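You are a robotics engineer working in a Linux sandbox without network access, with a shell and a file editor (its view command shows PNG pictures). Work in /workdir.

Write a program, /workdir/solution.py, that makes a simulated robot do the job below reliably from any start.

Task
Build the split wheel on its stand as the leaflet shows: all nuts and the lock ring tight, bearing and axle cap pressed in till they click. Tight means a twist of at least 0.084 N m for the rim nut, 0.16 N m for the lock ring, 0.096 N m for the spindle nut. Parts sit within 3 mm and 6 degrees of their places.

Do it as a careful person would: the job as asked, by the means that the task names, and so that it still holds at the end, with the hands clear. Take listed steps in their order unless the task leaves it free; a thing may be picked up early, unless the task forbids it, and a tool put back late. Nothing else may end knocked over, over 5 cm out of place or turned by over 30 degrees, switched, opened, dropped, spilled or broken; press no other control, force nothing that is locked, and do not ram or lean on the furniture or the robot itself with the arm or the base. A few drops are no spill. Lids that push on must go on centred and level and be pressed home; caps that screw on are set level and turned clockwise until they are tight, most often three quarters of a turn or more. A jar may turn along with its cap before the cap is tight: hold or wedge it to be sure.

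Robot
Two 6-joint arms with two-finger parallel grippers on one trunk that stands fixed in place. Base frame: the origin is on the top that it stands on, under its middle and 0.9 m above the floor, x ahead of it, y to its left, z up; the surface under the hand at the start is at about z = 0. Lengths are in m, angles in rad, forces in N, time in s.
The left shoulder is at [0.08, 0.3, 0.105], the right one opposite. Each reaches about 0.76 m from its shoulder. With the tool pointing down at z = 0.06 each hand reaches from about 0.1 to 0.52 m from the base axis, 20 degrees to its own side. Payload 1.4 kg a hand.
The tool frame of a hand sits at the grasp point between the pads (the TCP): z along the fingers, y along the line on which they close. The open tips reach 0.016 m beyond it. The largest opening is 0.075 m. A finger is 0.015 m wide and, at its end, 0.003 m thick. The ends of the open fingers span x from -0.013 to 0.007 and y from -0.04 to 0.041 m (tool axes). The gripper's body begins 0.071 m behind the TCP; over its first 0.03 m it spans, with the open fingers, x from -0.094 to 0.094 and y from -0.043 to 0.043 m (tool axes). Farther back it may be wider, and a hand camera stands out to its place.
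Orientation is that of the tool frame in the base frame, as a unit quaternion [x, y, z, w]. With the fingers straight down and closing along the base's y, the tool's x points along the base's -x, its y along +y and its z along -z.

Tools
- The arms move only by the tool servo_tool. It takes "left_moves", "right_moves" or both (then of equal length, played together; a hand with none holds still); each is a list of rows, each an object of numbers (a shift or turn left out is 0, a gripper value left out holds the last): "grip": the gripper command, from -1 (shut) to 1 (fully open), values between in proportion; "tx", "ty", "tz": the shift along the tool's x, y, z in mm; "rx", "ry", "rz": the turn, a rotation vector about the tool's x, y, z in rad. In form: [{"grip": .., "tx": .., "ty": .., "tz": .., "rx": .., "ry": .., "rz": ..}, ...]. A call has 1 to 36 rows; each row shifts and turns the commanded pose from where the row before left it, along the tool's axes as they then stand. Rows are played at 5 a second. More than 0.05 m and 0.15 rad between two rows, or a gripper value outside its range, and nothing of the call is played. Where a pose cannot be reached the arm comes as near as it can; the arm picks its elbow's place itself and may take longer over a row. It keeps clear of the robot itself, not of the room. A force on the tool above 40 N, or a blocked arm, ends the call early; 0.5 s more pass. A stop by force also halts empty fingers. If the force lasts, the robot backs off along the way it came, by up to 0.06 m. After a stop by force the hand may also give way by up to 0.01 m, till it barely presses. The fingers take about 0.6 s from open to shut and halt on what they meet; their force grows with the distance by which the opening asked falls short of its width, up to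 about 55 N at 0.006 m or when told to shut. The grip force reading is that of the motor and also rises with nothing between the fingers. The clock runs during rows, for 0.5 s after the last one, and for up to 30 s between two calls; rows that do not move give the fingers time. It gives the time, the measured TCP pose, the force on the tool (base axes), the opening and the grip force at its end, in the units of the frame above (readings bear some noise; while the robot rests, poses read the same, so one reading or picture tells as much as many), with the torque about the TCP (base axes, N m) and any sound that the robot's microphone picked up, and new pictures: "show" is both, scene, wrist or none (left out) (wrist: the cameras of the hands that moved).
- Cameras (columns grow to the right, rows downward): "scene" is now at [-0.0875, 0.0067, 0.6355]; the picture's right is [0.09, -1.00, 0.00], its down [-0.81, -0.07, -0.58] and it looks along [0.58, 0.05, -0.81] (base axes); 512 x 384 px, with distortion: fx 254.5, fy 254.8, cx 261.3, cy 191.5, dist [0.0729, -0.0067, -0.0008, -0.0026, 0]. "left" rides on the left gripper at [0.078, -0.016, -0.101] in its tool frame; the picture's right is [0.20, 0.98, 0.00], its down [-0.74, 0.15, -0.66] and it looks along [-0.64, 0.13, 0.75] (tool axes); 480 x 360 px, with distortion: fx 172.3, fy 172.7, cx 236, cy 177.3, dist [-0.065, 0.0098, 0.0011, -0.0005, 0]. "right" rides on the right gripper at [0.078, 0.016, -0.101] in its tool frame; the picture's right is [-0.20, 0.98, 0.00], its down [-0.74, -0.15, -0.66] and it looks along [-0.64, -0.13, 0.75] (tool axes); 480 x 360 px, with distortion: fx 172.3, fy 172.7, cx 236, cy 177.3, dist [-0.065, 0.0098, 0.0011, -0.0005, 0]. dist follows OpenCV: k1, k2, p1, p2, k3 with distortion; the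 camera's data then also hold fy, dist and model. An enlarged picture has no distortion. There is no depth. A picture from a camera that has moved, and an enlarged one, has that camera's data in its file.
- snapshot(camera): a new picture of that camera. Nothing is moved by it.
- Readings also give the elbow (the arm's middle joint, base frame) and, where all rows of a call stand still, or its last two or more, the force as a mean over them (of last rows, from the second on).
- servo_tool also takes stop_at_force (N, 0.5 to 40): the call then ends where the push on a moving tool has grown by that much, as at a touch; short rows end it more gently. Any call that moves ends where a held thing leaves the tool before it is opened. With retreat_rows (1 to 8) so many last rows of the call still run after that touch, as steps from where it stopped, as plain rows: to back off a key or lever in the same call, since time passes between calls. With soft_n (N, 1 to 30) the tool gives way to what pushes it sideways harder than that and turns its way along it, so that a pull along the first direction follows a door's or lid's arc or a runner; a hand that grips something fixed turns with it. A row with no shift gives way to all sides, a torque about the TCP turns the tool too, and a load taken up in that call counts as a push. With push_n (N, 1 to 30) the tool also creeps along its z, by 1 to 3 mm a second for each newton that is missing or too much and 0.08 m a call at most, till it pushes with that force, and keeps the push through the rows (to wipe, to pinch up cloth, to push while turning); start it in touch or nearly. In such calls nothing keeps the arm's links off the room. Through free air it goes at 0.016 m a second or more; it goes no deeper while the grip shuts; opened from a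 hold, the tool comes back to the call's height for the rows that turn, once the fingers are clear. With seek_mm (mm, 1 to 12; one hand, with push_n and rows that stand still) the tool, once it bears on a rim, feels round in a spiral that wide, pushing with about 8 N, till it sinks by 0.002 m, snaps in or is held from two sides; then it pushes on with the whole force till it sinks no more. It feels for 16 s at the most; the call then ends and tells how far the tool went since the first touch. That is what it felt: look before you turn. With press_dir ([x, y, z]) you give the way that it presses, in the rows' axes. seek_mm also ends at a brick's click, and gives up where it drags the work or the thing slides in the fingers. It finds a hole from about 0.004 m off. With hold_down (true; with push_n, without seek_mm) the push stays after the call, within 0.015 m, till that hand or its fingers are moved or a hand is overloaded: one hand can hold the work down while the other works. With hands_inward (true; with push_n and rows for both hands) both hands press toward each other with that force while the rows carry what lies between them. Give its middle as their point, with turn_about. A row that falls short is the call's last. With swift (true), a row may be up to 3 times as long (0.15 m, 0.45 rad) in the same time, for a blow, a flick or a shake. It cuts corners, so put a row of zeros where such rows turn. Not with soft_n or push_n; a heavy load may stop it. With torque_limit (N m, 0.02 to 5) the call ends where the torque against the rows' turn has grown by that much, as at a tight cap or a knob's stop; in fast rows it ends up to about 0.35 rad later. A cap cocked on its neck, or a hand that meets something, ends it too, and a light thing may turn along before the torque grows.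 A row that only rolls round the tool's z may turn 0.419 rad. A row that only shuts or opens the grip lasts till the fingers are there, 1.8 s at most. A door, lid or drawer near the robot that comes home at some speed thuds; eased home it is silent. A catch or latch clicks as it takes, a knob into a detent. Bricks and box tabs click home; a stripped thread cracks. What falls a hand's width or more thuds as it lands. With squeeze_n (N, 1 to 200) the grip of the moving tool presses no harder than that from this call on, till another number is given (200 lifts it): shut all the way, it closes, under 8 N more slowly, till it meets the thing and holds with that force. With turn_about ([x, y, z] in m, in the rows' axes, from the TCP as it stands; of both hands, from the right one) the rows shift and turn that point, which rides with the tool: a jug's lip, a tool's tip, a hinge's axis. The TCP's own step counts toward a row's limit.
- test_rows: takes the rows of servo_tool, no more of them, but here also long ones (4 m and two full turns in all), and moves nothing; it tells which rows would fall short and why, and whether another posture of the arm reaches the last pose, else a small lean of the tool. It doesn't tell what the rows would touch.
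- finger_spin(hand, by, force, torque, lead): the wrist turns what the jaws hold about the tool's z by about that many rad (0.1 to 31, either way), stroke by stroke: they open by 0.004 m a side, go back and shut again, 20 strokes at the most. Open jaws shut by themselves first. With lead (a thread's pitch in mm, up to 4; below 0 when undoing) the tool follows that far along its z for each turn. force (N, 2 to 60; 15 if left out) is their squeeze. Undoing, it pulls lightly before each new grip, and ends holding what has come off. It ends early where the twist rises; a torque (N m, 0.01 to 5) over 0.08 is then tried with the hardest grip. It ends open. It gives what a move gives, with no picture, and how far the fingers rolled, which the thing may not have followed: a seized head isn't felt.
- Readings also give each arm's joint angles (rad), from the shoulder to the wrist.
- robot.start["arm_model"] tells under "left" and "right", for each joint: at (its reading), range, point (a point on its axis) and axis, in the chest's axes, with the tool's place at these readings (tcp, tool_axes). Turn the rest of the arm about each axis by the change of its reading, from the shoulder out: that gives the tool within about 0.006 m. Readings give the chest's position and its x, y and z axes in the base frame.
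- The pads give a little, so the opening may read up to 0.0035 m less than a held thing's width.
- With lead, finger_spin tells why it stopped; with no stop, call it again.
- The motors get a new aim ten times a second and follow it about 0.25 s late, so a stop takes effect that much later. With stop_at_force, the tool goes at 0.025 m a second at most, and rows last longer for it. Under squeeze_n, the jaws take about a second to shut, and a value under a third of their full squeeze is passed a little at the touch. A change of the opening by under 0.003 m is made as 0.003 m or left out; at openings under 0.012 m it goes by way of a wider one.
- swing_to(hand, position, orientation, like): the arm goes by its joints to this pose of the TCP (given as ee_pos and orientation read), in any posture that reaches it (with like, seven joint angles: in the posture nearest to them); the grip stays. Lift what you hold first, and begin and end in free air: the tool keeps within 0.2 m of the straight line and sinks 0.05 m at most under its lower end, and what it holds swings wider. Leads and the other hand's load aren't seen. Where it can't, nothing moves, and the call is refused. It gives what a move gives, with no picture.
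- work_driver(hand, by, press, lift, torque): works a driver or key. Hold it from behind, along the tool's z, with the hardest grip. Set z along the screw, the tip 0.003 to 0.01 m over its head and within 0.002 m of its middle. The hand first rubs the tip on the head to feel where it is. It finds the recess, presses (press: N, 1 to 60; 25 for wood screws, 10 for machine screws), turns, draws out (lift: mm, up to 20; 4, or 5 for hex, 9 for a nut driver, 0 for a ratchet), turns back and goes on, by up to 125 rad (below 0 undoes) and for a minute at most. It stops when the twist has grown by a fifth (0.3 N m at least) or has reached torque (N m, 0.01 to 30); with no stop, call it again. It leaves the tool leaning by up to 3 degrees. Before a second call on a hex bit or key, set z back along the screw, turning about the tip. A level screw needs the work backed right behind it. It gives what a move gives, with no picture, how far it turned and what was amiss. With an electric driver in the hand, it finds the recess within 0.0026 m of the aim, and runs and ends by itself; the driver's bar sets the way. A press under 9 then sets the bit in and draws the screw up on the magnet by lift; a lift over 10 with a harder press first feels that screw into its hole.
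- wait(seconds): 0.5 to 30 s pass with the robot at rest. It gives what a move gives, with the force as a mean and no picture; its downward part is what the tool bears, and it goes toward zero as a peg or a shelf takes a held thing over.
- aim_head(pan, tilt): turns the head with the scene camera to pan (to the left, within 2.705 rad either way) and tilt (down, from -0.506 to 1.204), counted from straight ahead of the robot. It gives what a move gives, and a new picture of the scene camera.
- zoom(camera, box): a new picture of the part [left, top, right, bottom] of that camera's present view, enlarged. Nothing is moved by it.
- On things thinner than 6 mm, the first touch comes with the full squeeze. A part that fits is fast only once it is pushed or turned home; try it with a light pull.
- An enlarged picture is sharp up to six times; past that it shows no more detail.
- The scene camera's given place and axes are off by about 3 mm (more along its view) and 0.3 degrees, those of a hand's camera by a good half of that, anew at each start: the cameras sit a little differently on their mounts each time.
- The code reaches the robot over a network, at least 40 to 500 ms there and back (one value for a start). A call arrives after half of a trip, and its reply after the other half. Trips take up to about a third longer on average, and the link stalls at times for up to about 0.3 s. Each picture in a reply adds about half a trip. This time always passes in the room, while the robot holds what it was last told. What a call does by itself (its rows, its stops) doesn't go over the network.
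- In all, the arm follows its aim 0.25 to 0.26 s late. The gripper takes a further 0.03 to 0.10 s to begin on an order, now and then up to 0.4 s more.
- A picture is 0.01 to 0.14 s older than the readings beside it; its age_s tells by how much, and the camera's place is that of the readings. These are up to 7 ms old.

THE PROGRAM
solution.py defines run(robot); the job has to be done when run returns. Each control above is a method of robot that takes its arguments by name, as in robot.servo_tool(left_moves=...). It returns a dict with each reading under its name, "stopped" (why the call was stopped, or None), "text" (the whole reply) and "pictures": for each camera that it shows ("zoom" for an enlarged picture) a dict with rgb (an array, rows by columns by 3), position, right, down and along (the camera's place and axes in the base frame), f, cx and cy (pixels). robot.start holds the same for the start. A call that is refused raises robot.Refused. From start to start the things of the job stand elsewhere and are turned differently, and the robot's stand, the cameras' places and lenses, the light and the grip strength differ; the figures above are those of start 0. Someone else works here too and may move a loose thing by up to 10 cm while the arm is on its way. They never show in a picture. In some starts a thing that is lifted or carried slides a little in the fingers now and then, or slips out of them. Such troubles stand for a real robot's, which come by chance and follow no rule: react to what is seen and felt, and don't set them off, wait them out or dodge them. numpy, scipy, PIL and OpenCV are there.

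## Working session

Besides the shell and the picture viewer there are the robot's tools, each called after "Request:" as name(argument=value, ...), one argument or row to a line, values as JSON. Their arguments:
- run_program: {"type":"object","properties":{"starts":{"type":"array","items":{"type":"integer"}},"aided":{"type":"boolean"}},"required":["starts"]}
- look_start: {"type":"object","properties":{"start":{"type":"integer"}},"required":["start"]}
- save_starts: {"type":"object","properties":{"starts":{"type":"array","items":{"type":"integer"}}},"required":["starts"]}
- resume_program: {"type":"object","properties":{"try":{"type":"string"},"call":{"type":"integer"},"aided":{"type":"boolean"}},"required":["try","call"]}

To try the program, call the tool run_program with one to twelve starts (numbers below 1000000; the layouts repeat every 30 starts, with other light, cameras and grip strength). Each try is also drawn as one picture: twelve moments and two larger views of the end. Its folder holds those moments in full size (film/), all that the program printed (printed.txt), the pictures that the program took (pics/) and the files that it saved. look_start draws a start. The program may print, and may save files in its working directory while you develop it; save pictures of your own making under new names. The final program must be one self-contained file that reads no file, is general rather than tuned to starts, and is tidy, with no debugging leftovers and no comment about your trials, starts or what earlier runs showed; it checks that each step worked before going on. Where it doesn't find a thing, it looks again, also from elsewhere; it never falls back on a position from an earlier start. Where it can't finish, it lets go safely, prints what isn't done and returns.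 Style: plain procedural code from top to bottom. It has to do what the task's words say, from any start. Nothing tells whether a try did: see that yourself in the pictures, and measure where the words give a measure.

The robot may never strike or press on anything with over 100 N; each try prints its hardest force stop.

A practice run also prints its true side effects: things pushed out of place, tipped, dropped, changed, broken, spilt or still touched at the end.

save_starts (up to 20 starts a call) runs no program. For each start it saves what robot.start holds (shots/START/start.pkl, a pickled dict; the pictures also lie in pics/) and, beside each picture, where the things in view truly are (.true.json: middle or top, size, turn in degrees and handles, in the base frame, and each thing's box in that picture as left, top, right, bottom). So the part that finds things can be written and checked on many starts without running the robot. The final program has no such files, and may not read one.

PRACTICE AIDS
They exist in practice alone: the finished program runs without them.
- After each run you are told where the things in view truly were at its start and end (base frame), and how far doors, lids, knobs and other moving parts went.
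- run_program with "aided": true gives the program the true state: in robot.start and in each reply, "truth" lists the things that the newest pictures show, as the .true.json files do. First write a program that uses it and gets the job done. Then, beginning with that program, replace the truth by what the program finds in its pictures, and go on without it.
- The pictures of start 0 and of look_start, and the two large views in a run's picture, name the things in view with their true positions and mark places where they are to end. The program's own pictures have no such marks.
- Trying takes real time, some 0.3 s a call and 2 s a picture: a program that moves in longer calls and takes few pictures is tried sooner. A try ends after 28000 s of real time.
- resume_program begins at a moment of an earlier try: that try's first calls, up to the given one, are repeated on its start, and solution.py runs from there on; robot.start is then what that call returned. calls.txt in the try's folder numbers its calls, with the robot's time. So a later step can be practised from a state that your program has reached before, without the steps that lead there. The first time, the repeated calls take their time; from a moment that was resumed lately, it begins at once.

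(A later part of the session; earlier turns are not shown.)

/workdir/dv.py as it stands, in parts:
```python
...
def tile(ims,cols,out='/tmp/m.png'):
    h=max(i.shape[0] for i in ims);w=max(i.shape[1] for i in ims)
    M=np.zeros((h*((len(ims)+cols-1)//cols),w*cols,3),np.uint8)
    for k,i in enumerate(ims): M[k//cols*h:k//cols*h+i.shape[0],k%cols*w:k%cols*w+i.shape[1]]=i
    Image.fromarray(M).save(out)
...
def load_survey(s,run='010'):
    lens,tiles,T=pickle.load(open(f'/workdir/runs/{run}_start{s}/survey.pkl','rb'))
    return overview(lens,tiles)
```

```bash
cd /workdir; cat exp2.py; echo -----; cat mock.py; echo ------; cat dv.py; cat mk.sh
```

```text
def P(seat,gates,top=127,xy=(0,0),period=15,drop=0,sweep=0,**k):
    return Thing(local=pose((*xy,seat*MM)),rise=(top+6-seat)*MM,gates=[(g-seat)*MM for g in gates],top=(top-seat)*MM,period=period,drop=drop*MM,sweep=sweep,**k)
def down(p,yaw,pitch=0): return pose(p,(0,0,yaw))@pose(turn=(0,np.pi-pitch,0))
studs=bolt_circle(.05,4,45)
PL={'tyre':lambda i:P(18.4,[50.4],drop=13),'outer rim':lambda i:P(50.4,[95.2,73.3],period=90),
 'rim washer':lambda i:P(59.4,[73.3],73.3,studs[i],drop=3.5),'rim nut':lambda i:P(61.4,[73.3],73.3,studs[i],sweep=180,pitch=1.25*MM),
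 'disc spacer':lambda i:P(69.4,[95.2]),'brake rotor':lambda i:P(77.4,[95.2]),'lock ring':lambda i:P(86.4,[95.2],sweep=180,pitch=1*MM),
 'spacer tube':lambda i:P(49,[127],drop=18.5),'hub bearing':lambda i:P(87,[127],drop=7),'axle spacer':lambda i:P(95,[127]),
 'wide washer':lambda i:P(105,[127]),'spindle nut':lambda i:P(108,[127],sweep=180,pitch=1.25*MM),'axle cap':lambda i:P(117,[127])}
def refind_truth(world):
    world.robot.snapshot(camera='scene');T=D.truth;things=T['things'] if isinstance(T,dict) and 'things' in T else T
    for p in world.parts:
        if p.state=='loose':
            c=[np.array(t['centre']) for t in things if p.kind in t['name']]
            c=[x for x in c if all(np.linalg.norm(x[:2]-o.pose[:2,3])>0.004 for o in world.parts if o is not p and o.kind==p.kind)]
            if len(c)==1 and np.linalg.norm(c[0][:2]-p.pose[:2,3])>0.003:
                t=[t for t in things if np.allclose(t['centre'],c[0])][0]
                log('MOVED',p.kind,c[0],t);p.pose=pose((*c[0][:2],t['foot_top_z'][0]),(0,0,(t['yaw']+90)*DEG))
def dev_screw(world,arm,place,plan,limit):
    nut=arm.held;kind=nut.kind;nut.pose=held_pose(arm);grasp=inverse(arm.grip);sweep=place.sweep*DEG;bias=2*MM
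    base=None;top=0
    for stroke in range(34):
        seat=seat_of(world,place);left=nut.pose[2,3]-seat[2,3]
        start=pose(seat[:3,3]+(left-bias)*UP,(0,0,heading(plan.goal)));drop=place.pitch*place.sweep/360
        log('STROKE',stroke,'left %.2f'%(left*1000),'nut',mmdeg(difference(nut.pose,seat)),truth_of(kind),'hub',truth_of('inner rim'))
        done=False;turned=0
        if left>drop+0.7*MM:
            ok=swing(world,arm,start,grasp,-sweep,drop,0.3 if stroke%2 else 0.14);turned=sweep
        else:
            checkpoint(world,'near')
            for k in range(12):
                ok=swing(world,arm,start@about_z(-turned),grasp,-sweep/12,0,0.07);turned+=sweep/12
                tq=D.last[arm.name+'_torque'][2];top=max(top,abs(tq))
                log('CURVE',round(turned/DEG),'Tz',tq,'lag %.1f'%(difference(arm.aim,arm.reading)[5]/DEG),'w %.1f'%(arm.width*1000))
                if abs(tq)>limit or 'crack' in arm.said or not ok: done=True;break
        if arm.held: arm.held=None;nut.state='fitted'
        nut.pose=pose(seat[:3,3]+(left-drop*turned/sweep)*UP,(0,0,heading(start)-turned))
        grasp=raised(plan.grasp,2.5*MM);bias=0
        start=pose(nut.pose[:3,3],(0,0,heading(plan.goal)))
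        swing(world,arm,start@about_z(-turned),grasp,turned,0,0.3,opening=GRASPS[kind]['across']*MM+12*MM)
        for attempt in range(3):
            world.wheel_doubt=3
            fit=look(world,arm,nut,spread(0.3,2,0.5,8));world.wheel_doubt=0.7
            target=pose(nut.pose[:3,3],(0,0,heading(plan.goal)))@grasp
            miss=difference(target,tool_pose(arm))
            log('regrip',fit.seen,mmdeg(miss))
            if np.abs(miss[:3]).max()<1.5*MM: break
            trim(arm);move(world,arm,target)
        if done: break
        set_fingers(world,arm,0,squeeze_n=200 if left<2*drop+0.7*MM else 25)
    log('SCREWED',mmdeg(difference(nut.pose,seat)),top,truth_of(kind),'hub',truth_of('inner rim'))
    rise_to(world,arm,seat[2,3]+place.top+8*MM)
def dev_press(world,arm,part,place,width):
    seat=seat_of(world,place)
    for force in (10,20,30):
        top=np.r_[seat[:2,3],part.pose[2,3]+height_of(part.kind)]
        cost,T=pressing_pose(world,arm,top,width,[part]+[world.hub]*(width==0));log('PRESSPOSE',cost,T[:3,3],T[:3,2])
        if force==10:
            rise_to(world,arm,0.15);assert travel(world,arm,raised(T,0.150-top[2]),width),'travel'
        for h in (max(0.140-top[2],6*MM),4*MM):
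            for attempt in range(4):
                look(world,arm,part,spread(0.3,1.5,1,0))
                miss=difference(raised(T,h),tool_pose(arm))
                if np.abs(miss[:2]).max()<0.8*MM and abs(miss[2])<2*MM: break
                trim(arm);move(world,arm,raised(T,h),run_up=miss[2]>-8*MM)
        checkpoint(world,'press')
        move(world,arm,raised(T,-2*MM));before=tool_pose(arm)
        play(world,arm,[arm.aim]*15,push_n=force,press_dir=(-arm.aim[2,:3]).tolist());said=arm.said
        log('PUSHED',force,mmdeg(difference(tool_pose(arm),before)),said[-300:].replace('\n',' | '))
        look(world,arm,part,spread(0.3,3,1,0))
        arm.aim=arm.reading;arm.lead=np.zeros(6);move(world,arm,raised(tool_pose(arm),10*MM))
        look(world,arm,part,spread(0.3,3,1,0));log('PRESSED',mmdeg(difference(part.pose,seat)),truth_of(part.kind))
        if 'click' in said: break
    rise_to(world,arm,0.15)
def carry(world,kind,index=0,limit=0.6):
    place=PL[kind](index);checkpoint(world,kind)
    for attempt in range(3):
        part=[p for p in world.parts if p.kind==kind and p.state=='loose'][0]
        place.pose=seat_of(world,place)
        t=time.process_time();plan=plan_carry(world,part,place,world.arms[:1]);arm=plan.arm
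        log('PLAN',kind,arm.name,plan.cost,plan.pitch/DEG,'%.1fs'%(time.process_time()-t))
        if pick(world,part,plan): break
        log('PICK FAILED');assert arm.held is None
        set_fingers(world,arm,approach_opening(kind));rise_to(world,arm,0.08);refind_truth(world)
    log('grip',mmdeg(difference(arm.grip,inverse(plan.grasp))),'true',truth_of(kind),held_pose(arm)[:3,3]*1000)
    assert travel(world,arm,raised(plan.goal,place.rise)@inverse(arm.grip)),'travel'
    if place.top>place.gates[0]+MM: assert line_up(world,arm,place,place.rise,2*MM),'line'
    assert thread_on(world,arm,place),'thread'
    checkpoint(world,kind+' threaded')
    if place.sweep: return dev_screw(world,arm,place,plan,limit)
    if place.drop: 
        move(world,arm,held_target(world,arm,place,place.drop)@inverse(arm.grip),6*MM);look_at_place(world,arm,place,place.drop)
    else: sink_to(world,arm,place,1.5*MM,4*MM)
    log('at release',mmdeg(difference(held_pose(arm),held_target(world,arm,place,0))))
    seat=held_target(world,arm,place,0)
    let_go(world,arm,seat[2,3]+place.top+8*MM);part.state='fitted';part.pose=raised(seat,4*MM*(kind in('hub bearing','axle cap')))
    fit=look(world,arm,part,doubt_of(kind,0.5,4,1,2))
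    log('RESULT',part.kind,fit.seen,mmdeg(difference(part.pose,seat)),truth_of(part.kind))
    if kind in('hub bearing','axle cap'): dev_press(world,arm,part,place,16*MM*(kind=='hub bearing'))
def survey_tiles(world):
    lens=world.robot.aim_head(pan=0,tilt=1.0)['pictures']['scene'];tiles=[]
    for x in (0.2,0.4):
        for y in np.arange(-0.4,0.41,0.2):
            pts=[(x+a,y+b,0) for a in(-.105,.105) for b in(-.105,.105)]
            tiles.append(world.robot.zoom(camera='scene',box=zoom_box(lens,camera_pose(lens),pts,86))['pictures']['zoom'])
    pickle.dump((lens,tiles,D.truth),open('survey.pkl','wb'))
def prologue(world):
    left,right=world.arms
    travel(world,right,down((0.17,-0.47,0.17),-1.0,0.15));calibrate_mount(world,right)
    travel(world,left,down((0.17,0.47,0.15),1.0,0.15));calibrate_mount(world,left)
    survey_tiles(world)
    for p,yaw in(((0.27,0.27,0.15),-0.3),((0.25,0.14,0.17),-0.8)):
        travel(world,left,down(p,yaw,0.15));look(world,left,about=box_about(pose((p[0]+0.05,p[1]-0.03,0.01)),0.1,0.05))
    left.calibrated=True
JOBS={0:[('outer rim',),('rim washer',1),('rim nut',1)],1:[('outer rim',),('rim washer',0),('rim nut',0,1.5)],
 2:[('spacer tube',),('hub bearing',),('axle spacer',),('wide washer',)],3:[('hub bearing',),('axle spacer',),('wide washer',),('spindle nut',)],
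 4:[('outer rim',),('disc spacer',),('brake rotor',),('lock ring',)],5:[('tyre',),('outer rim',),('disc spacer',),('brake rotor',),('lock ring',0,1.5)],
 6:[('tyre',),('outer rim',)]+[('rim washer',i) for i in range(4)],7:[('axle cap',),('disc spacer',)]}
def run(robot):
    S=STARTS[round(robot.start['pictures']['scene']['f'],1)]
    world=true_world(Spy(robot))
    try:
        prologue(world)
        for job in JOBS.get(S,[]): carry(world,*job)
    except Exception:
        log(traceback.format_exc());print(traceback.format_exc()[-400:])
    checkpoint(world,'end')
-----
"""offline smoke test: ideal arm, no vision. usage: mock.py START"""
import sys,os,pickle
import numpy as np
src=open('/workdir/solution.py').read()
G={'__name__':'sol'};exec(compile(src,'/workdir/solution.py','exec'),G);globals().update({k:v for k,v in G.items() if not k.startswith('__')})
os.makedirs('/tmp/mock',exist_ok=True);os.chdir('/tmp/mock');open('log.txt','w').close()
start=pickle.load(open('/workdir/shots/%s/start.pkl'%sys.argv[1],'rb'))
class Robot:
    Refused=RuntimeError
    def __init__(s):
        s.start=start;s.arms={n:make_arm(s,n) for n in('left','right')};s.t=0;s.state=dict(start)
    def reply(s,**k): return dict(s.state,time=s.t,stopped=None,text='',truth=[],**k)
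    def servo_tool(s,**k):
        for n,a in s.arms.items():
            rows=k.get(n+'_moves')
            if not rows: continue
            assert 1<=len(rows)<=36
            for r in rows:
                t=np.array([r.get(x,0) for x in('tx','ty','tz')])*MM;w=np.array([r.get(x,0) for x in('rx','ry','rz')]);m=3 if k.get('swift') else 1
                assert np.linalg.norm(t)<=0.05*m and np.linalg.norm(w)<=0.15*m,(t,w)
                a.aim=a.aim@pose(t,w)
                if 'grip' in r: a.width=(r['grip']+1)/2*OPENING
            q,room=joints_for(a,a.aim)
            if room[0]<-0.005: print('MOCK out of reach',room,a.aim[:3,3])
            s.t+=0.8+0.2*len(rows);q7=np.zeros(7);q7[JOINTS]=q[0]
            w=a.width
            if w==0 and G.get('NEAR'): w=(GRASPS[G['NEAR'].kind]['across']-1.5)*MM
            s.state.update({n+'_ee_pos':a.aim[:3,3].tolist(),n+'_orientation':Rotation.from_matrix(a.aim[:3,:3]).as_quat().tolist(),n+'_joint angles':q7.tolist(),n+'_grip_width':w})
        return s.reply()
    def aim_head(s,**k): return s.reply()
    def wait(s,**k): return s.reply()
    def zoom(s,**k): return dict(pictures={'zoom':start['pictures']['scene']},truth=[])
    snapshot=zoom
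def look(world,arm,part=None,doubt=None,about=None,grip_doubt=None):
    if part: G['NEAR']=part
    world.robot._r.t+=1
    return Thing(seen=bool(part),holding=bool(arm.held),match=1,count=100)
G['look']=look;G['calibrate_mount']=lambda w,a:True
if len(sys.argv)>2: exec(sys.argv[2],G)
r=Robot();G['run'](r);print('time',r.t)
------
import sys,glob,pickle,time,json,os
import numpy as np, cv2
from PIL import Image
np.set_printoptions(precision=2,suppress=True,linewidth=190)
exec(compile(''.join(open(f).read() for f in sorted(glob.glob('/workdir/src/*.py'))),'/tmp/all.py','exec'),globals())
open('/tmp/all.py','w').write(''.join(open(f).read() for f in sorted(glob.glob('/workdir/src/*.py'))))
def tile(ims,cols,out='/tmp/m.png'):
    h=max(i.shape[0] for i in ims);w=max(i.shape[1] for i in ims)
    M=np.zeros((h*((len(ims)+cols-1)//cols),w*cols,3),np.uint8)
    for k,i in enumerate(ims): M[k//cols*h:k//cols*h+i.shape[0],k%cols*w:k%cols*w+i.shape[1]]=i
    Image.fromarray(M).save(out)
TRUE=[('hub',.314,.092,.009),('tyre',.324,.294,.009),('disc spacer',.244,-.01,.009),('lock ring',.244,-.08,.009),('hub bearing',.308,-.022,.009),('axle spacer',.308,-.07,.009),('wide washer',.23,.176,.018),('spindle nut',.219,.114,.009),('spacer tube',.24,-.158,.009),('axle cap',.402,.186,.009),('outer rim',.352,-.178,.009),('brake rotor',.262,-.279,.019)]+[('rim washer',x,.422,.018) for x in(.272,.312,.352,.392)]+[('rim nut',x,y,.009) for x in(.36,.402) for y in(-.018,-.062)]
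def true_world():
    return Thing(parts=[Thing(kind=k,pose=pose(p),state='loose',doubt=spread(0.1,0.1,0,0.1)) for k,*p in TRUE])
def mmdeg(x): return np.r_[x[:3]*1000,np.degrees(x[3:])]
def draw(view,fit,arm,text=''):
    im=view.rgb.astype(np.uint8).copy();fits=list(fit.of.values())
    for f,(on,_) in zip(fits,visible_edges(view,[Thing(kind=f.part.kind,pose=f.placed) for f in fits],[],fit.tool.pose,arm.width)):
        uv=np.rint(project(view,carried(f.placed,on))).astype(int)
        im[uv[:,1],uv[:,0]]=(0,255,0) if f is fit.grip else (255,0,255)
    cv2.putText(im,text,(3,24),0,0.4,(255,255,0),1)
    return im
def load_view(f):
    b,name,pic,wanted,gd=pickle.load(open(f,'rb'))
    world=pickle.loads(b);world.__dict__.setdefault('wheel_doubt',0.7);arm=[a for a in world.arms if a.name==name][0]
    view=view_of(pic,modelled_tool(arm)@arm.mount)
    return world,arm,view,[(world.parts[i],d) for i,d in wanted],gd
def unroll(view,T,z,rmax,res=0.05):
    """picture resampled on the plane at height z of pose T, polar: rows radius"""
    r=np.arange(0,rmax,res)*MM;a=np.radians(np.arange(0,360,0.5))
    P=np.stack([r[:,None]*np.cos(a),r[:,None]*np.sin(a),np.full((len(r),len(a)),z*MM)],-1)
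    uv=project(view,carried(T,P.reshape(-1,3))).reshape(len(r),len(a),2).astype(np.float32)
    return cv2.remap(view.rgb,uv[...,0],uv[...,1],cv2.INTER_CUBIC)
def topview(view,T,z,rmax,n=600):
    g=np.linspace(-rmax,rmax,n)*MM
    P=np.stack([*np.meshgrid(g,-g),np.full((n,n),z*MM)],-1)
    uv=project(view,carried(T,P.reshape(-1,3))).reshape(n,n,2).astype(np.float32)
    im=cv2.remap(view.rgb,uv[...,0],uv[...,1],cv2.INTER_CUBIC).clip(0,255)
    return (255*(im/255)**0.6).astype(np.uint8)
def crop_part(f,half=None,scale=None,overlay=False,kind=None):
    world,arm,view,wanted,gd=load_view(f'/workdir/runs/{f}.pkl')
    fit=match_view(world,arm,view,wanted,gd)
    g=[x for x in fit.of.values() if x.part.kind==kind][0] if kind else fit.grip or fit.of[id(wanted[0][0])]
    im=draw(view,fit,arm) if overlay else (255*(view.rgb/255)**0.7).astype(np.uint8)
    uv=project(view,box_about(g.placed,radius_of(g.part.kind)*1.25,height_of(g.part.kind)))
    c=(uv.min(0)+uv.max(0))/2;h=max(np.ptp(uv[:,0])/2,np.ptp(uv[:,1])/2*4/3)
    s=200/h
    return cv2.warpAffine(im,np.array([[s,0,200-s*c[0]],[0,s,150-s*c[1]]]),(400,300),flags=cv2.INTER_CUBIC)
def load_survey(s,run='010'):
    lens,tiles,T=pickle.load(open(f'/workdir/runs/{run}_start{s}/survey.pkl','rb'))
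    return overview(lens,tiles)
#!/bin/bash
# usage: mk.sh [files...]  -> solution.py = src/*.py + files
cd /workdir && cat src/*.py "$@" > solution.py && python3 -m py_compile solution.py && rm -rf __pycache__ && wc -l solution.py
```

View /workdir/start0/pics/000_scene.png

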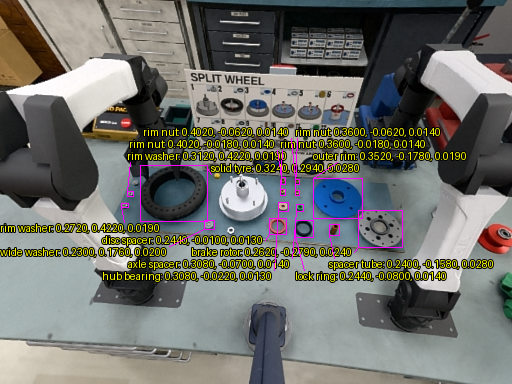

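```bash
cd /workdir; cat > /tmp/a.py <<'E'
exec(open('/workdir/dv.py').read())
v=load_survey(0); Image.fromarray(v.rgb.clip(0,255).astype(np.uint8)).save('/tmp/m.png')
E
python3 /tmp/a.py; python3 - <<'E'
import json
d=json.load(open('/workdir/shots/3/pics/000_scene.true.json')) if False else None
import glob
print(glob.glob('/workdir/shots/3/**',recursive=True))
E
```

```text
['/workdir/shots/3/', '/workdir/shots/3/start.pkl', '/workdir/shots/3/pics', '/workdir/shots/3/pics/000_scene.png', '/workdir/shots/3/pics/000_left.json', '/workdir/shots/3/pics/000_left.png', '/workdir/shots/3/pics/000_scene.json', '/workdir/shots/3/pics/000_scene.true.json', '/workdir/shots/3/pics/000_right.true.json', '/workdir/shots/3/pics/000_right.png', '/workdir/shots/3/pics/000_left.true.json', '/workdir/shots/3/pics/000_right.json']
```

View /tmp/m.png

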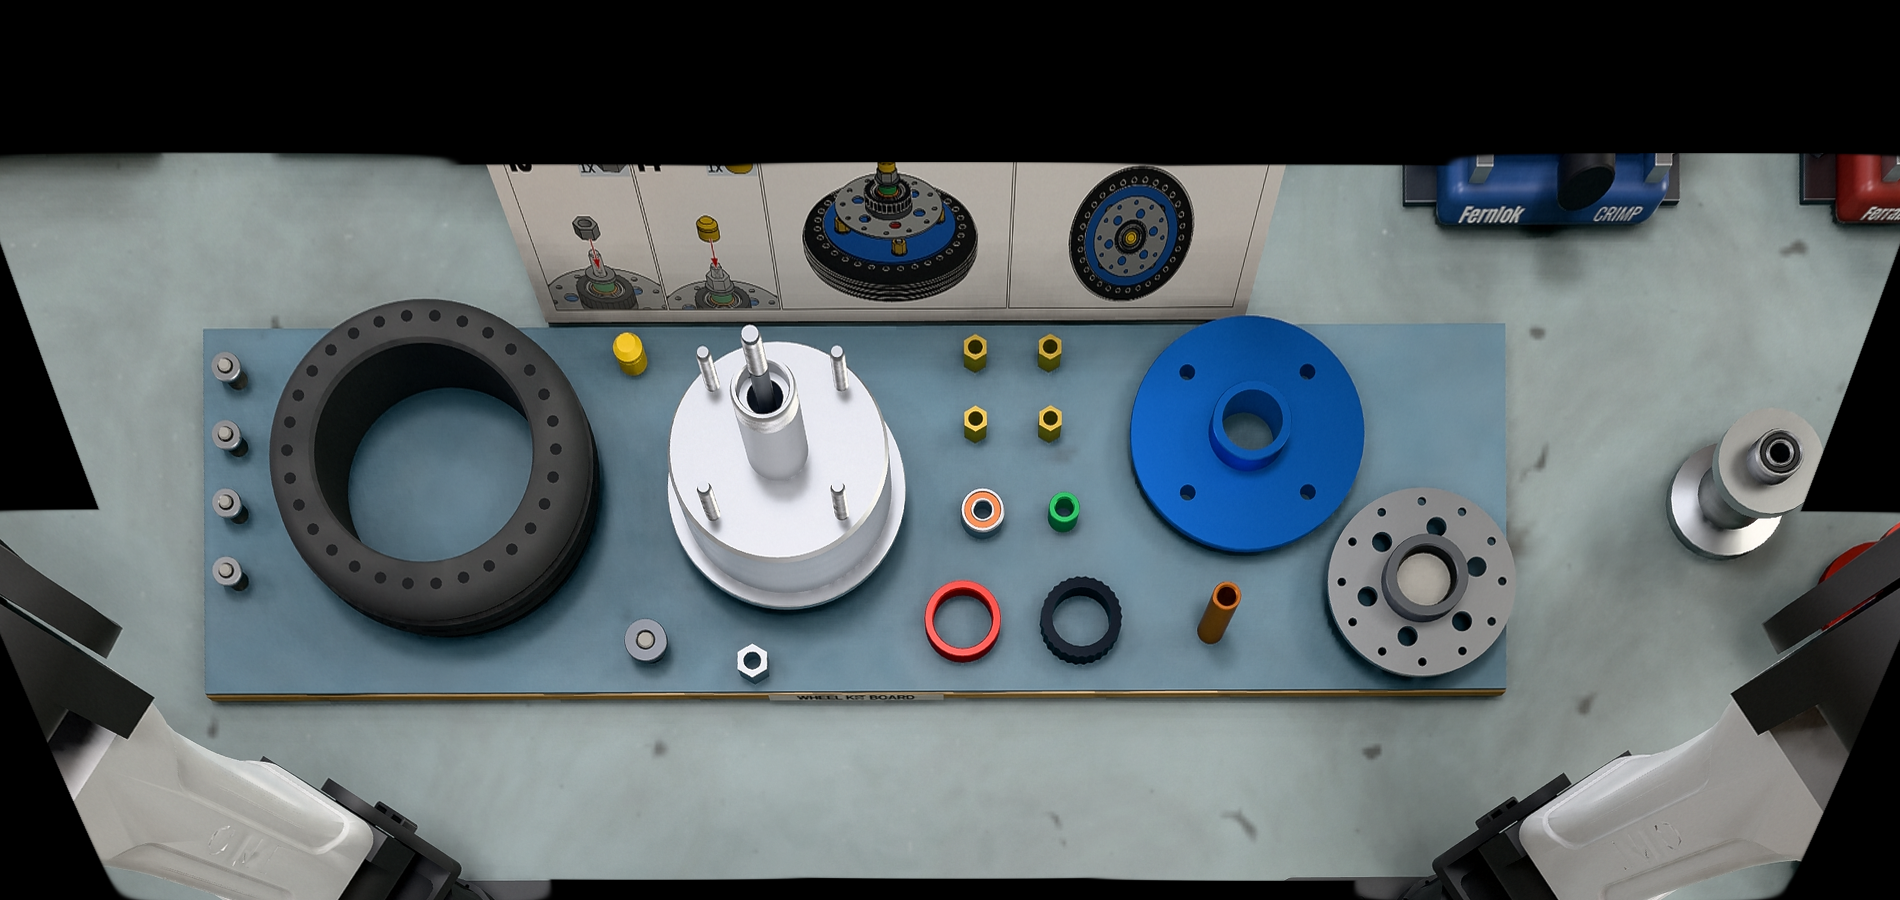

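```bash
cd /workdir; grep -h -E "RESULT|at release|^ *[0-9]+ +[0-9.]+ grip|SINK|PLAN" runs/010_start{2,3,4,6}/log.txt | cut -c1-170 | head -90
```

```text
  19   23.0 PLAN spacer tube left 2.1448270124478297 16.0 0.7s
  28   38.4 grip [-0.83 0.88 0.21 -0.72 -0.18 -0.22] true [([238, -157, 57], 1, -88.0)] [238.9 -158.7 37.0]
  38   59.3 SINK spacer tube True to 75.5 [1.3 -1.1 68.8 -0.02 0.27 -0.00]
  40   63.0 at release [2.2 -1.5 17.7 -0.29 -0.52 -0.00]
  43   67.3 RESULT spacer tube True [-0.06 -0.18 0.85 0.43 -0.19 0.13] [([314, 92, 78], 0, -96.0)]
  43   67.3 PLAN hub bearing left 2.2156456370714968 10.0 0.5s
  56   87.7 grip [-2.6 0.30 -0.40 0.13 -1.4 -0.15] true [] [309.6 -20.3 28.7]
  68  109.5 SINK hub bearing True to 37.5 [0.50 0.06 34.2 -0.41 -0.07 -0.00]
  70  112.4 at release [0.06 0.08 9.5 -0.58 0.04 0.00]
  73  116.9 RESULT hub bearing True [-0.39 0.44 3.2 -0.35 -0.70 0.17] []
 130  211.8 PLAN axle spacer left 2.3171784343260997 10.0 0.9s
 143  233.0 grip [-0.32 0.08 -2.4 -0.67 -0.23 -0.25] true [] [301.7 -70.7 14.6]
 153  257.8 SINK axle spacer True to 29.5 [0.61 0.43 24.0 -0.17 -1.5 -0.01]
 155  261.4 SINK axle spacer True to 1.5 [1.1 -0.37 -0.10 0.47 -0.64 0.00]
 155  261.4 at release [1.1 -0.37 -0.10 0.47 -0.64 0.00]
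 158  267.3 RESULT axle spacer True [-0.30 0.22 0.73 -0.18 -0.37 -0.11] [([314, 93, 110], 0, -66.0)]
 158  267.3 PLAN wide washer left 1.3032898895827665 10.0 0.5s
 167  281.3 grip [0.46 0.25 -0.28 0.14 1.9 -0.49] true [([233, 174, 44], 0, -90.0)] [233.3 173.0 42.2]
 181  312.5 SINK wide washer True to 19.5 [1.3 -0.75 12.2 -0.79 -0.94 -0.01]
 183  315.1 SINK wide washer True to 1.5 [0.72 -0.47 0.33 -0.82 -0.91 -0.01]
 183  315.1 at release [0.72 -0.47 0.33 -0.82 -0.91 -0.01]
 186  321.5 RESULT wide washer True [0.89 0.21 1.4 1.2 2.4 0.00] [([316, 93, 118], 2, -89.0)]
  19   20.9 PLAN hub bearing left 2.1703858185927634 10.0 0.5s
  32   40.0 grip [-0.86 0.08 -1.2 0.06 -0.63 -0.05] true [([309, -20, 35], 1, -90.0)] [308.9 -19.3 30.3]
  42   56.6 SINK hub bearing True to 37.5 [-0.43 0.46 31.8 0.50 1.2 -0.01]
  44   59.2 at release [0.29 0.14 7.4 0.16 0.42 -0.00]
  47   63.3 RESULT hub bearing True [-0.38 0.47 3.2 -0.49 -0.82 0.14] [([314, 92, 102], 0, -89.0)]
  93  132.6 PLAN axle spacer left 3.1040162236502393 10.0 0.6s
 106  152.0 grip [0.97 0.21 -2.2 -1.2 0.85 -0.07] true [] [304.9 -81.1 17.0]
 112  164.2 SINK axle spacer True to 29.5 [-0.04 0.72 24.8 -0.02 0.06 -0.00]
 118  179.0 SINK axle spacer False to 1.5 [-0.11 0.30 1.7 -0.18 0.41 -0.00]
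 118  179.0 at release [-0.11 0.30 1.7 -0.18 0.41 -0.00]
 121  185.0 RESULT axle spacer True [-0.16 0.54 1.3 -0.10 -0.18 -0.02] [([314, 92, 110], 0, -64.0)]
 121  185.0 PLAN wide washer left 1.3014620873914136 10.0 0.5s
 134  203.7 grip [-0.82 0.37 -0.22 0.23 1.5 -0.00] true [([232, 175, 44], 0, -90.0)] [233.1 174.7 42.5]
 144  222.1 SINK wide washer True to 19.5 [0.79 -0.30 15.7 -1.2 -0.64 -0.01]
 146  224.8 SINK wide washer True to 1.5 [0.63 -0.37 0.60 -0.41 -0.03 -0.00]
 146  224.8 at release [0.63 -0.37 0.60 -0.41 -0.03 -0.00]
 149  229.9 RESULT wide washer True [1.0 0.28 1.7 1.5 2.3 0.15] [([317, 92, 118], 2, -105.0)]
 149  229.9 PLAN spindle nut left 3.6735206326306753 0.0 0.3s
  19   25.1 PLAN outer rim left 2.163082127108609 28.0 0.4s
  28   42.6 grip [-0.72 0.11 1.7 -0.02 -0.25 -0.11] true [([348, -172, 36], 2, -90.0)] [348.0 -172.5 25.8]
  39   64.9 SINK outer rim True to 42.3 [0.18 0.68 36.6 -0.23 -0.01 -0.25]
  44   71.2 SINK outer rim True to 20.4 [0.14 0.01 16.1 -0.01 0.01 0.17]
  46   74.5 SINK outer rim True to 1.5 [-0.20 -0.57 0.38 -0.01 -0.06 0.08]
  46   74.5 at release [-0.20 -0.57 0.38 -0.01 -0.06 0.08]
  49   80.5 RESULT outer rim True [-0.04 -0.55 -0.60 0.10 0.16 0.31] [([314, 92, 69], 0, -90.0)]
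  49   80.5 PLAN disc spacer left 2.0690475617726176 10.0 0.8s
  58   97.5 grip [-0.19 0.33 -0.08 -0.31 -0.89 -0.05] true [([244, -7, 34], 1, -89.0)] [245.0 -8.3 29.3]
  67  116.5 SINK disc spacer True to 23.3 [0.33 0.27 21.1 -0.74 -0.17 0.00]
  69  120.3 SINK disc spacer True to 1.5 [0.34 -0.29 -0.21 -0.58 -0.39 -0.00]
  69  120.3 at release [0.34 -0.29 -0.21 -0.58 -0.39 -0.00]
  72  126.0 RESULT disc spacer True [-0.21 0.40 -0.33 -0.79 -0.44 0.23] [([314, 93, 82], 0, -59.0)]
  72  126.0 PLAN brake rotor left 3.1083441703334738 42.0 0.2s
  81  143.0 grip [-0.02 -0.10 -0.81 -0.04 0.22 -0.25] true [([258, -273, 37], 2, -89.0)] [258.2 -273.4 33.1]
  92  168.2 SINK brake rotor True to 15.3 [0.06 0.08 10.2 -0.52 0.16 0.00]
  94  171.8 SINK brake rotor True to 1.5 [0.36 0.42 0.08 -0.27 -0.39 -0.00]
  94  171.8 at release [0.36 0.42 0.08 -0.27 -0.39 -0.00]
  97  177.6 RESULT brake rotor True [0.52 0.26 -0.69 0.39 0.29 0.19] [([315, 92, 91], 0, -59.0)]
  97  177.6 PLAN lock ring left 4.474797102174596 10.0 0.5s
 106  194.0 grip [-0.87 -0.03 -0.68 -0.84 0.04 -5.8] true [([244, -79, 35], 0, -90.0)] [243.6 -79.2 31.0]
 118  221.8 SINK lock ring True to 6.3 [-0.30 -0.37 3.6 0.14 -0.21 -0.00]
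  19   19.7 PLAN tyre left 1.4494767102531656 0.0 0.9s
  28   32.5 grip [-0.53 0.32 -0.72 -0.71 0.32 0.08] true [([322, 290, 51], 2, -90.0)] [321.3 289.6 32.7]
  39   54.3 SINK tyre True to 29.5 [-0.07 -0.00 27.3 -0.32 -0.27 0.00]
  41   56.6 at release [0.14 -0.43 15.5 -0.20 -0.26 0.00]
  44   61.8 RESULT tyre True [-0.08 -0.37 -0.74 -0.00 -0.42 0.05] [([314, 92, 47], 0, -150.0)]
  44   61.8 PLAN outer rim left 2.165713424086663 28.0 0.4s
  53   75.6 grip [-0.78 0.01 0.95 0.28 -1.0 0.29] true [([348, -172, 36], 1, -90.0)] [347.7 -172.5 27.3]
  63   96.2 SINK outer rim True to 42.3 [0.28 0.02 38.4 -0.48 -0.15 -0.29]
  68  101.9 SINK outer rim True to 20.4 [0.19 0.14 16.5 0.10 -0.13 0.26]
  70  105.2 SINK outer rim True to 1.5 [0.39 0.29 -0.36 -0.65 -0.08 -0.10]
  70  105.2 at release [0.39 0.29 -0.36 -0.65 -0.08 -0.10]
  73  110.5 RESULT outer rim True [0.13 0.10 -1.0 -0.02 0.29 0.51] [([314, 93, 69], 0, -90.0)]
  73  110.5 PLAN rim washer left 1.012484143912133 0.0 1.0s
  82  127.1 grip [-2.2 0.26 -0.13 0.34 -0.69 -0.18] true [([270, 423, 43], 1, -91.0)] [270.3 422.8 40.5]
  92  148.0 SINK rim washer True to 11.4 [0.39 -0.36 9.7 -0.34 -0.11 0.00]
  94  150.2 at release [0.42 -0.47 9.7 -0.56 -0.34 0.00]
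  97  153.9 RESULT rim washer False [0.03 -0.03 0.00 0.00 0.00 -0.04] [([340, 139, 69], 180, -116.0)]
  97  153.9 PLAN rim washer left 1.3561199818629364 0.0 0.8s
 106  169.6 PLAN rim washer left 1.356192228192666 0.0 0.8s
 115  180.3 grip [0.27 -0.09 -0.89 0.55 0.99 -0.13] true [([340, 139, 69], 180, -116.0), ([313, 421, 41], 0, -90.0)] [312.9 421.3 40.1]
 123  197.2 SINK rim washer True to 11.4 [1.2 0.41 7.2 0.16 -0.15 0.00]
 125  199.1 at release [0.89 0.36 4.0 -0.08 0.18 0.00]
 128  203.2 RESULT rim washer True [-0.43 -0.41 -0.73 0.31 -0.21 0.32] [([340, 139, 69], 180, -116.0), ([278, 127, 69], 0, -75.0)]
 128  203.2 PLAN rim washer left 1.114738003196178 0.0 0.8s
 141  224.4 grip [0.36 0.07 -0.71 0.46 0.87 -0.18] true [([340, 139, 69], 180, -116.0), ([278, 127, 69], 0, -75.0), ([352, 422, 42], 1, -87.0)] [352.1 421.3 40.7]
 151  247.5 SINK rim washer True to 11.4 [1.1 -0.68 6.8 -0.85 -0.24 0.00]
 153  249.4 at release [1.2 -0.94 4.7 -0.91 -0.47 0.00]
 156  253.4 RESULT rim washer True [0.35 -0.01 0.73 0.09 -0.02 0.20] [([340, 139, 69], 180, -116.0), ([278, 127, 69], 0, -75.0), ([278, 57, 69], 0, -162.0)]
```

```bash
cd /workdir; cat /tmp/t3.py; grep -h -o -E "(stopped|Stopped|ended)[^|]*" runs/*/log.txt runs/*/printed.txt 2>/dev/null | sed 's/[0-9.]\+/N/g' | sort | uniq -c | sort -rn | head; grep -l swing_to runs/*/calls.txt; python3 - <<'E'
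import json
d=json.load(open('/workdir/shots/3/pics/000_scene.true.json'))
T=d['things'] if isinstance(d,dict) else d
print({k:v for k,v in d.items() if k!='things'} if isinstance(d,dict) else '')
for t in T:
    if any(s in t['name'] for s in('board','rim','leaf','stand','peg')) and 'nut' not in t['name'] : print(t)
print([t['name'] for t in T])
E
```

```text
exec(open('/workdir/dv.py').read())
start=pickle.load(open('/workdir/shots/1/start.pkl','rb'))
robot=Thing(start=start)
world=true_world();world.robot=robot;world.hub=world.parts[0]
world.leaflet=Thing(pose=pose((0.428+0.15*np.tan(12*DEG),0.029,0.15),(0,12*DEG,0)),size=np.array([0.004,0.42,0.307]))
arms=[make_arm(robot,n) for n in('left','right')]
for a in arms:a.calibrated=True
def P(seat,top,xy=(0,0),period=15,drop=0,sweep=0): return Thing(pose=world.hub.pose@pose((*xy,seat*MM)),rise=(top+6-seat)*MM,period=period,drop=drop*MM,sweep=sweep)
studs=bolt_circle(.05,4,45)
SW=int(sys.argv[1])
seq=[('tyre',P(18.4,127,drop=13)),('outer rim',P(50.4,127,period=90))]+[('rim washer',P(59.4,73.3,s,drop=3.5)) for s in studs]+[('rim nut',P(61.4,73.3,s,sweep=SW)) for s in studs]+[('disc spacer',P(69.4,127)),('brake rotor',P(77.4,127)),('lock ring',P(86.4,127,sweep=SW)),('spacer tube',P(49,127,drop=18.5)),('hub bearing',P(87,127,drop=6)),('axle spacer',P(95,127)),('wide washer',P(105,127)),('spindle nut',P(108,127,sweep=SW)),('axle cap',P(117,127))]
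for kind,pl in seq:
    part=[p for p in world.parts if p.kind==kind and p.state=='loose'][0]
    t=time.time();b=plan_carry(world,part,pl,arms)
    if b is None: print(kind,part.pose[:2,3],'none')
    else:
        qa,ra=joints_for(b.arm,part.pose@b.grasp);qb,rb=joints_for(b.arm,raised(b.goal,pl.rise)@b.grasp)
        yw=lambda T: round(np.degrees(np.arctan2(-T[0,1],T[1,1])))
        print(f'{kind:12s}',part.pose[:2,3],b.arm.name,'cost %.1f pitch %d'%(b.cost,round(b.pitch/DEG)),'yaw',yw(part.pose@b.grasp),qa[0,[3,5]],'->',yw(b.goal@b.grasp),qb[0,[3,5]],(b.goal@b.grasp)[:2,3],'%.1fs'%(time.time()-t))
    part.pose=pl.pose;part.state='fitted'
      2 stopped: the jaws are shut, and hold nothing [N N  N]
      2 stopped: the jaws are shut, and hold nothing
      2 stopped in row N (left hand): the held thing left the tool; the commanded pose is now the measured one stopped in row N (left hand): the held thing left the tool; the commanded pose is now the measured one
      1 stopped: the grip shut on nothing [N N  N]
      1 stopped: the grip shut on nothing
      1 stopped'])
      1 stopped (left hand): the force on the tool passed its limit at N N (the readings are from after the stop); the commanded pose is now the measured one
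runs/004_start0/calls.txt
runs/005_start0/calls.txt
runs/006_start0/calls.txt
runs/007_start1/calls.txt
runs/007_start2/calls.txt
runs/007_start3/calls.txt
runs/008_start0/calls.txt
{'time_s': 0.0}
{'name': 'outer rim', 'centre': [0.352, -0.178, 0.019], 'size': [0.138, 0.138, 0.019], 'yaw': -90.0, 'tilt': 0, 'foot_top_z': [0.009, 0.028], 'box': [319, 162, 361, 196]}
{'name': 'rim washer', 'centre': [0.272, 0.422, 0.019], 'size': [0.017, 0.017, 0.002], 'yaw': -90.0, 'tilt': 0, 'foot_top_z': [0.018, 0.02]}
{'name': 'rim washer', 'centre': [0.312, 0.422, 0.019], 'size': [0.017, 0.017, 0.002], 'yaw': -90.0, 'tilt': 0, 'foot_top_z': [0.018, 0.02]}
{'name': 'rim washer', 'centre': [0.352, 0.422, 0.019], 'size': [0.017, 0.017, 0.002], 'yaw': -90.0, 'tilt': 0, 'foot_top_z': [0.018, 0.02]}
['solid tyre', 'outer rim', 'rim washer', 'rim washer', 'rim washer', 'disc spacer', 'brake rotor', 'spacer tube', 'axle spacer', 'wide washer', 'rim nut', 'rim nut', 'rim nut', 'lock ring', 'hub bearing', 'spindle nut']
```

```bash
cd /workdir; ls runs/010_start3 | tail -22; ls runs/010_start3/pics | tail -5; sed -n '/SINK wide washer True to 19.5/,$p' runs/010_start3/log.txt | cut -c1-260 | head -40; cat runs/008_start0/calls.txt | grep swing_to | head -3
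```

```text
v0127.jpg
v0127.pkl
v0129.jpg
v0129.pkl
v0131.jpg
v0131.pkl
v0134.jpg
v0134.pkl
v0136.jpg
v0136.pkl
v0138.jpg
v0138.pkl
v0140.jpg
v0140.pkl
v0142.jpg
v0142.pkl
v0144.jpg
v0144.pkl
v0146.jpg
v0146.pkl
v0149.jpg
v0149.pkl
172_zoom.png
174_zoom.json
174_zoom.png
177_zoom.json
177_zoom.png
 144  222.1 SINK wide washer True to 19.5 [0.79 -0.30 15.7 -1.2 -0.64 -0.01]
 144  222.1 CHECKPOINT wide washer threaded
 145  224.8   > servo_tool l 7  F [-0.50 0.20 1.3] Tq [0.01 0.01 0.00] w 23.9 gf 21.4 z 129.5 q5,7 [1.2 -0.36]  
 145  224.8 move [-0.63 0.01 -18.1 1.2 0.64 0.01] miss [0.07 0.52 -3.3 0.99 0.51 0.01] lag [-5.6 5.0 47.7] 
 146  224.8 look m=0.89 n=378 dtool [0.52 0.47 -0.13 -0.05 -0.06 0.06] wheel -0.2 | held m=0.85 n=136 d [-0.05 0.01 0.11 0.16 0.81 0.00] 0.3s
 146  224.8 SINK wide washer True to 1.5 [0.63 -0.37 0.60 -0.41 -0.03 -0.00]
 146  224.8 at release [0.63 -0.37 0.60 -0.41 -0.03 -0.00]
 147  227.8   > servo_tool l 9  F [-0.70 -0.20 10.1] Tq [0.03 -0.20 0.03] w 33.8 gf 16.6 z 99.0 q5,7 [1.1 -0.35]  
 147  227.8 move [0.00 0.00 0.00 0.00 0.00 0.00] miss [-0.45 -0.37 30.0 -2.4 -2.5 -0.25] lag [-0.12 -0.38 30.5] 
 148  229.9   > servo_tool l 7  F [-2.2 2.1 -5.6] Tq [0.05 -0.12 -0.05] w 33.8 gf 17.2 z 101.5 q5,7 [1.3 -0.36]  
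 148  229.9 move [0.00 0.00 61.3 0.00 0.00 0.00] miss [-2.6 -0.17 58.1 -4.3 -4.2 0.39] lag [-2.0 -0.19 58.9] 
 149  229.9 look m=0.60 n=678 dtool [-2.7 -0.40 -0.48 -0.13 -0.34 0.22] wheel -0.0 | wide washer m=0.76 n=202 d [1.0 0.28 1.7 1.5 2.3 0.00] 0.4s
 149  229.9 RESULT wide washer True [1.0 0.28 1.7 1.5 2.3 0.15] [([317, 92, 118], 2, -105.0)]
 149  229.9 CHECKPOINT spindle nut
 149  229.9 PLAN spindle nut left 3.6735206326306753 0.0 0.3s
 149  229.9 Traceback (most recent call last):
  File "solution.py", line 1329, in run
    for job in JOBS.get(S,[]): carry(world,*job)
                               ~~~~~^^^^^^^^^^^^
  File "solution.py", line 1287, in carry
    if pick(world,part,plan): break
       ~~~~^^^^^^^^^^^^^^^^^
  File "solution.py", line 986, in pick
    if not travel(world, arm, raised(grasp_on(part, plan), rise), approach_opening(kind)):
           ~~~~~~^^^^^^^^^^^^^^^^^^^^^^^^^^^^^^^^^^^^^^^^^^^^^^^^^^^^^^^^^^^^^^^^^^^^^^^^
  File "solution.py", line 1177, in travel
    t=time.process_time();ok=_travel(world,arm,target,*a,**k)
                             ~~~~~~~^^^^^^^^^^^^^^^^^^^^^^^^^
  File "solution.py", line 884, in travel
    return play(world, arm, aims_for(arm, resampled(q, lengths, at)), opening)
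  File "solution.py", line 768, in play
    reply = world.robot.servo_tool(**{arm.name + "_moves": rows}, **options)
  File "solution.py", line 1139, in call
    r=f(**k);D.calls+=1;D.time=r.get('time',D.time);D.last=r
           ~~~~~~~~~~~~^^
Refused: row 1 steps farther than a row can; nothing moved
8 6.2 s swing_to
```

```bash
cd /workdir; cat > /tmp/a.py <<'E'
exec(open('/workdir/dv.py').read())
ims=[]
for f in ['010_start3/v0144','010_start3/v0146','010_start3/v0149','010_start2/v0181','010_start2/v0183','010_start2/v0186']:
    b,name,pic,wanted,gd=pickle.load(open(f'/workdir/runs/{f}.pkl','rb'))
    ims.append(cv2.resize(pic['rgb'],(640,480),interpolation=cv2.INTER_CUBIC))
tile(ims,3)
E
python3 /tmp/a.py
```

```text
(no output)
```

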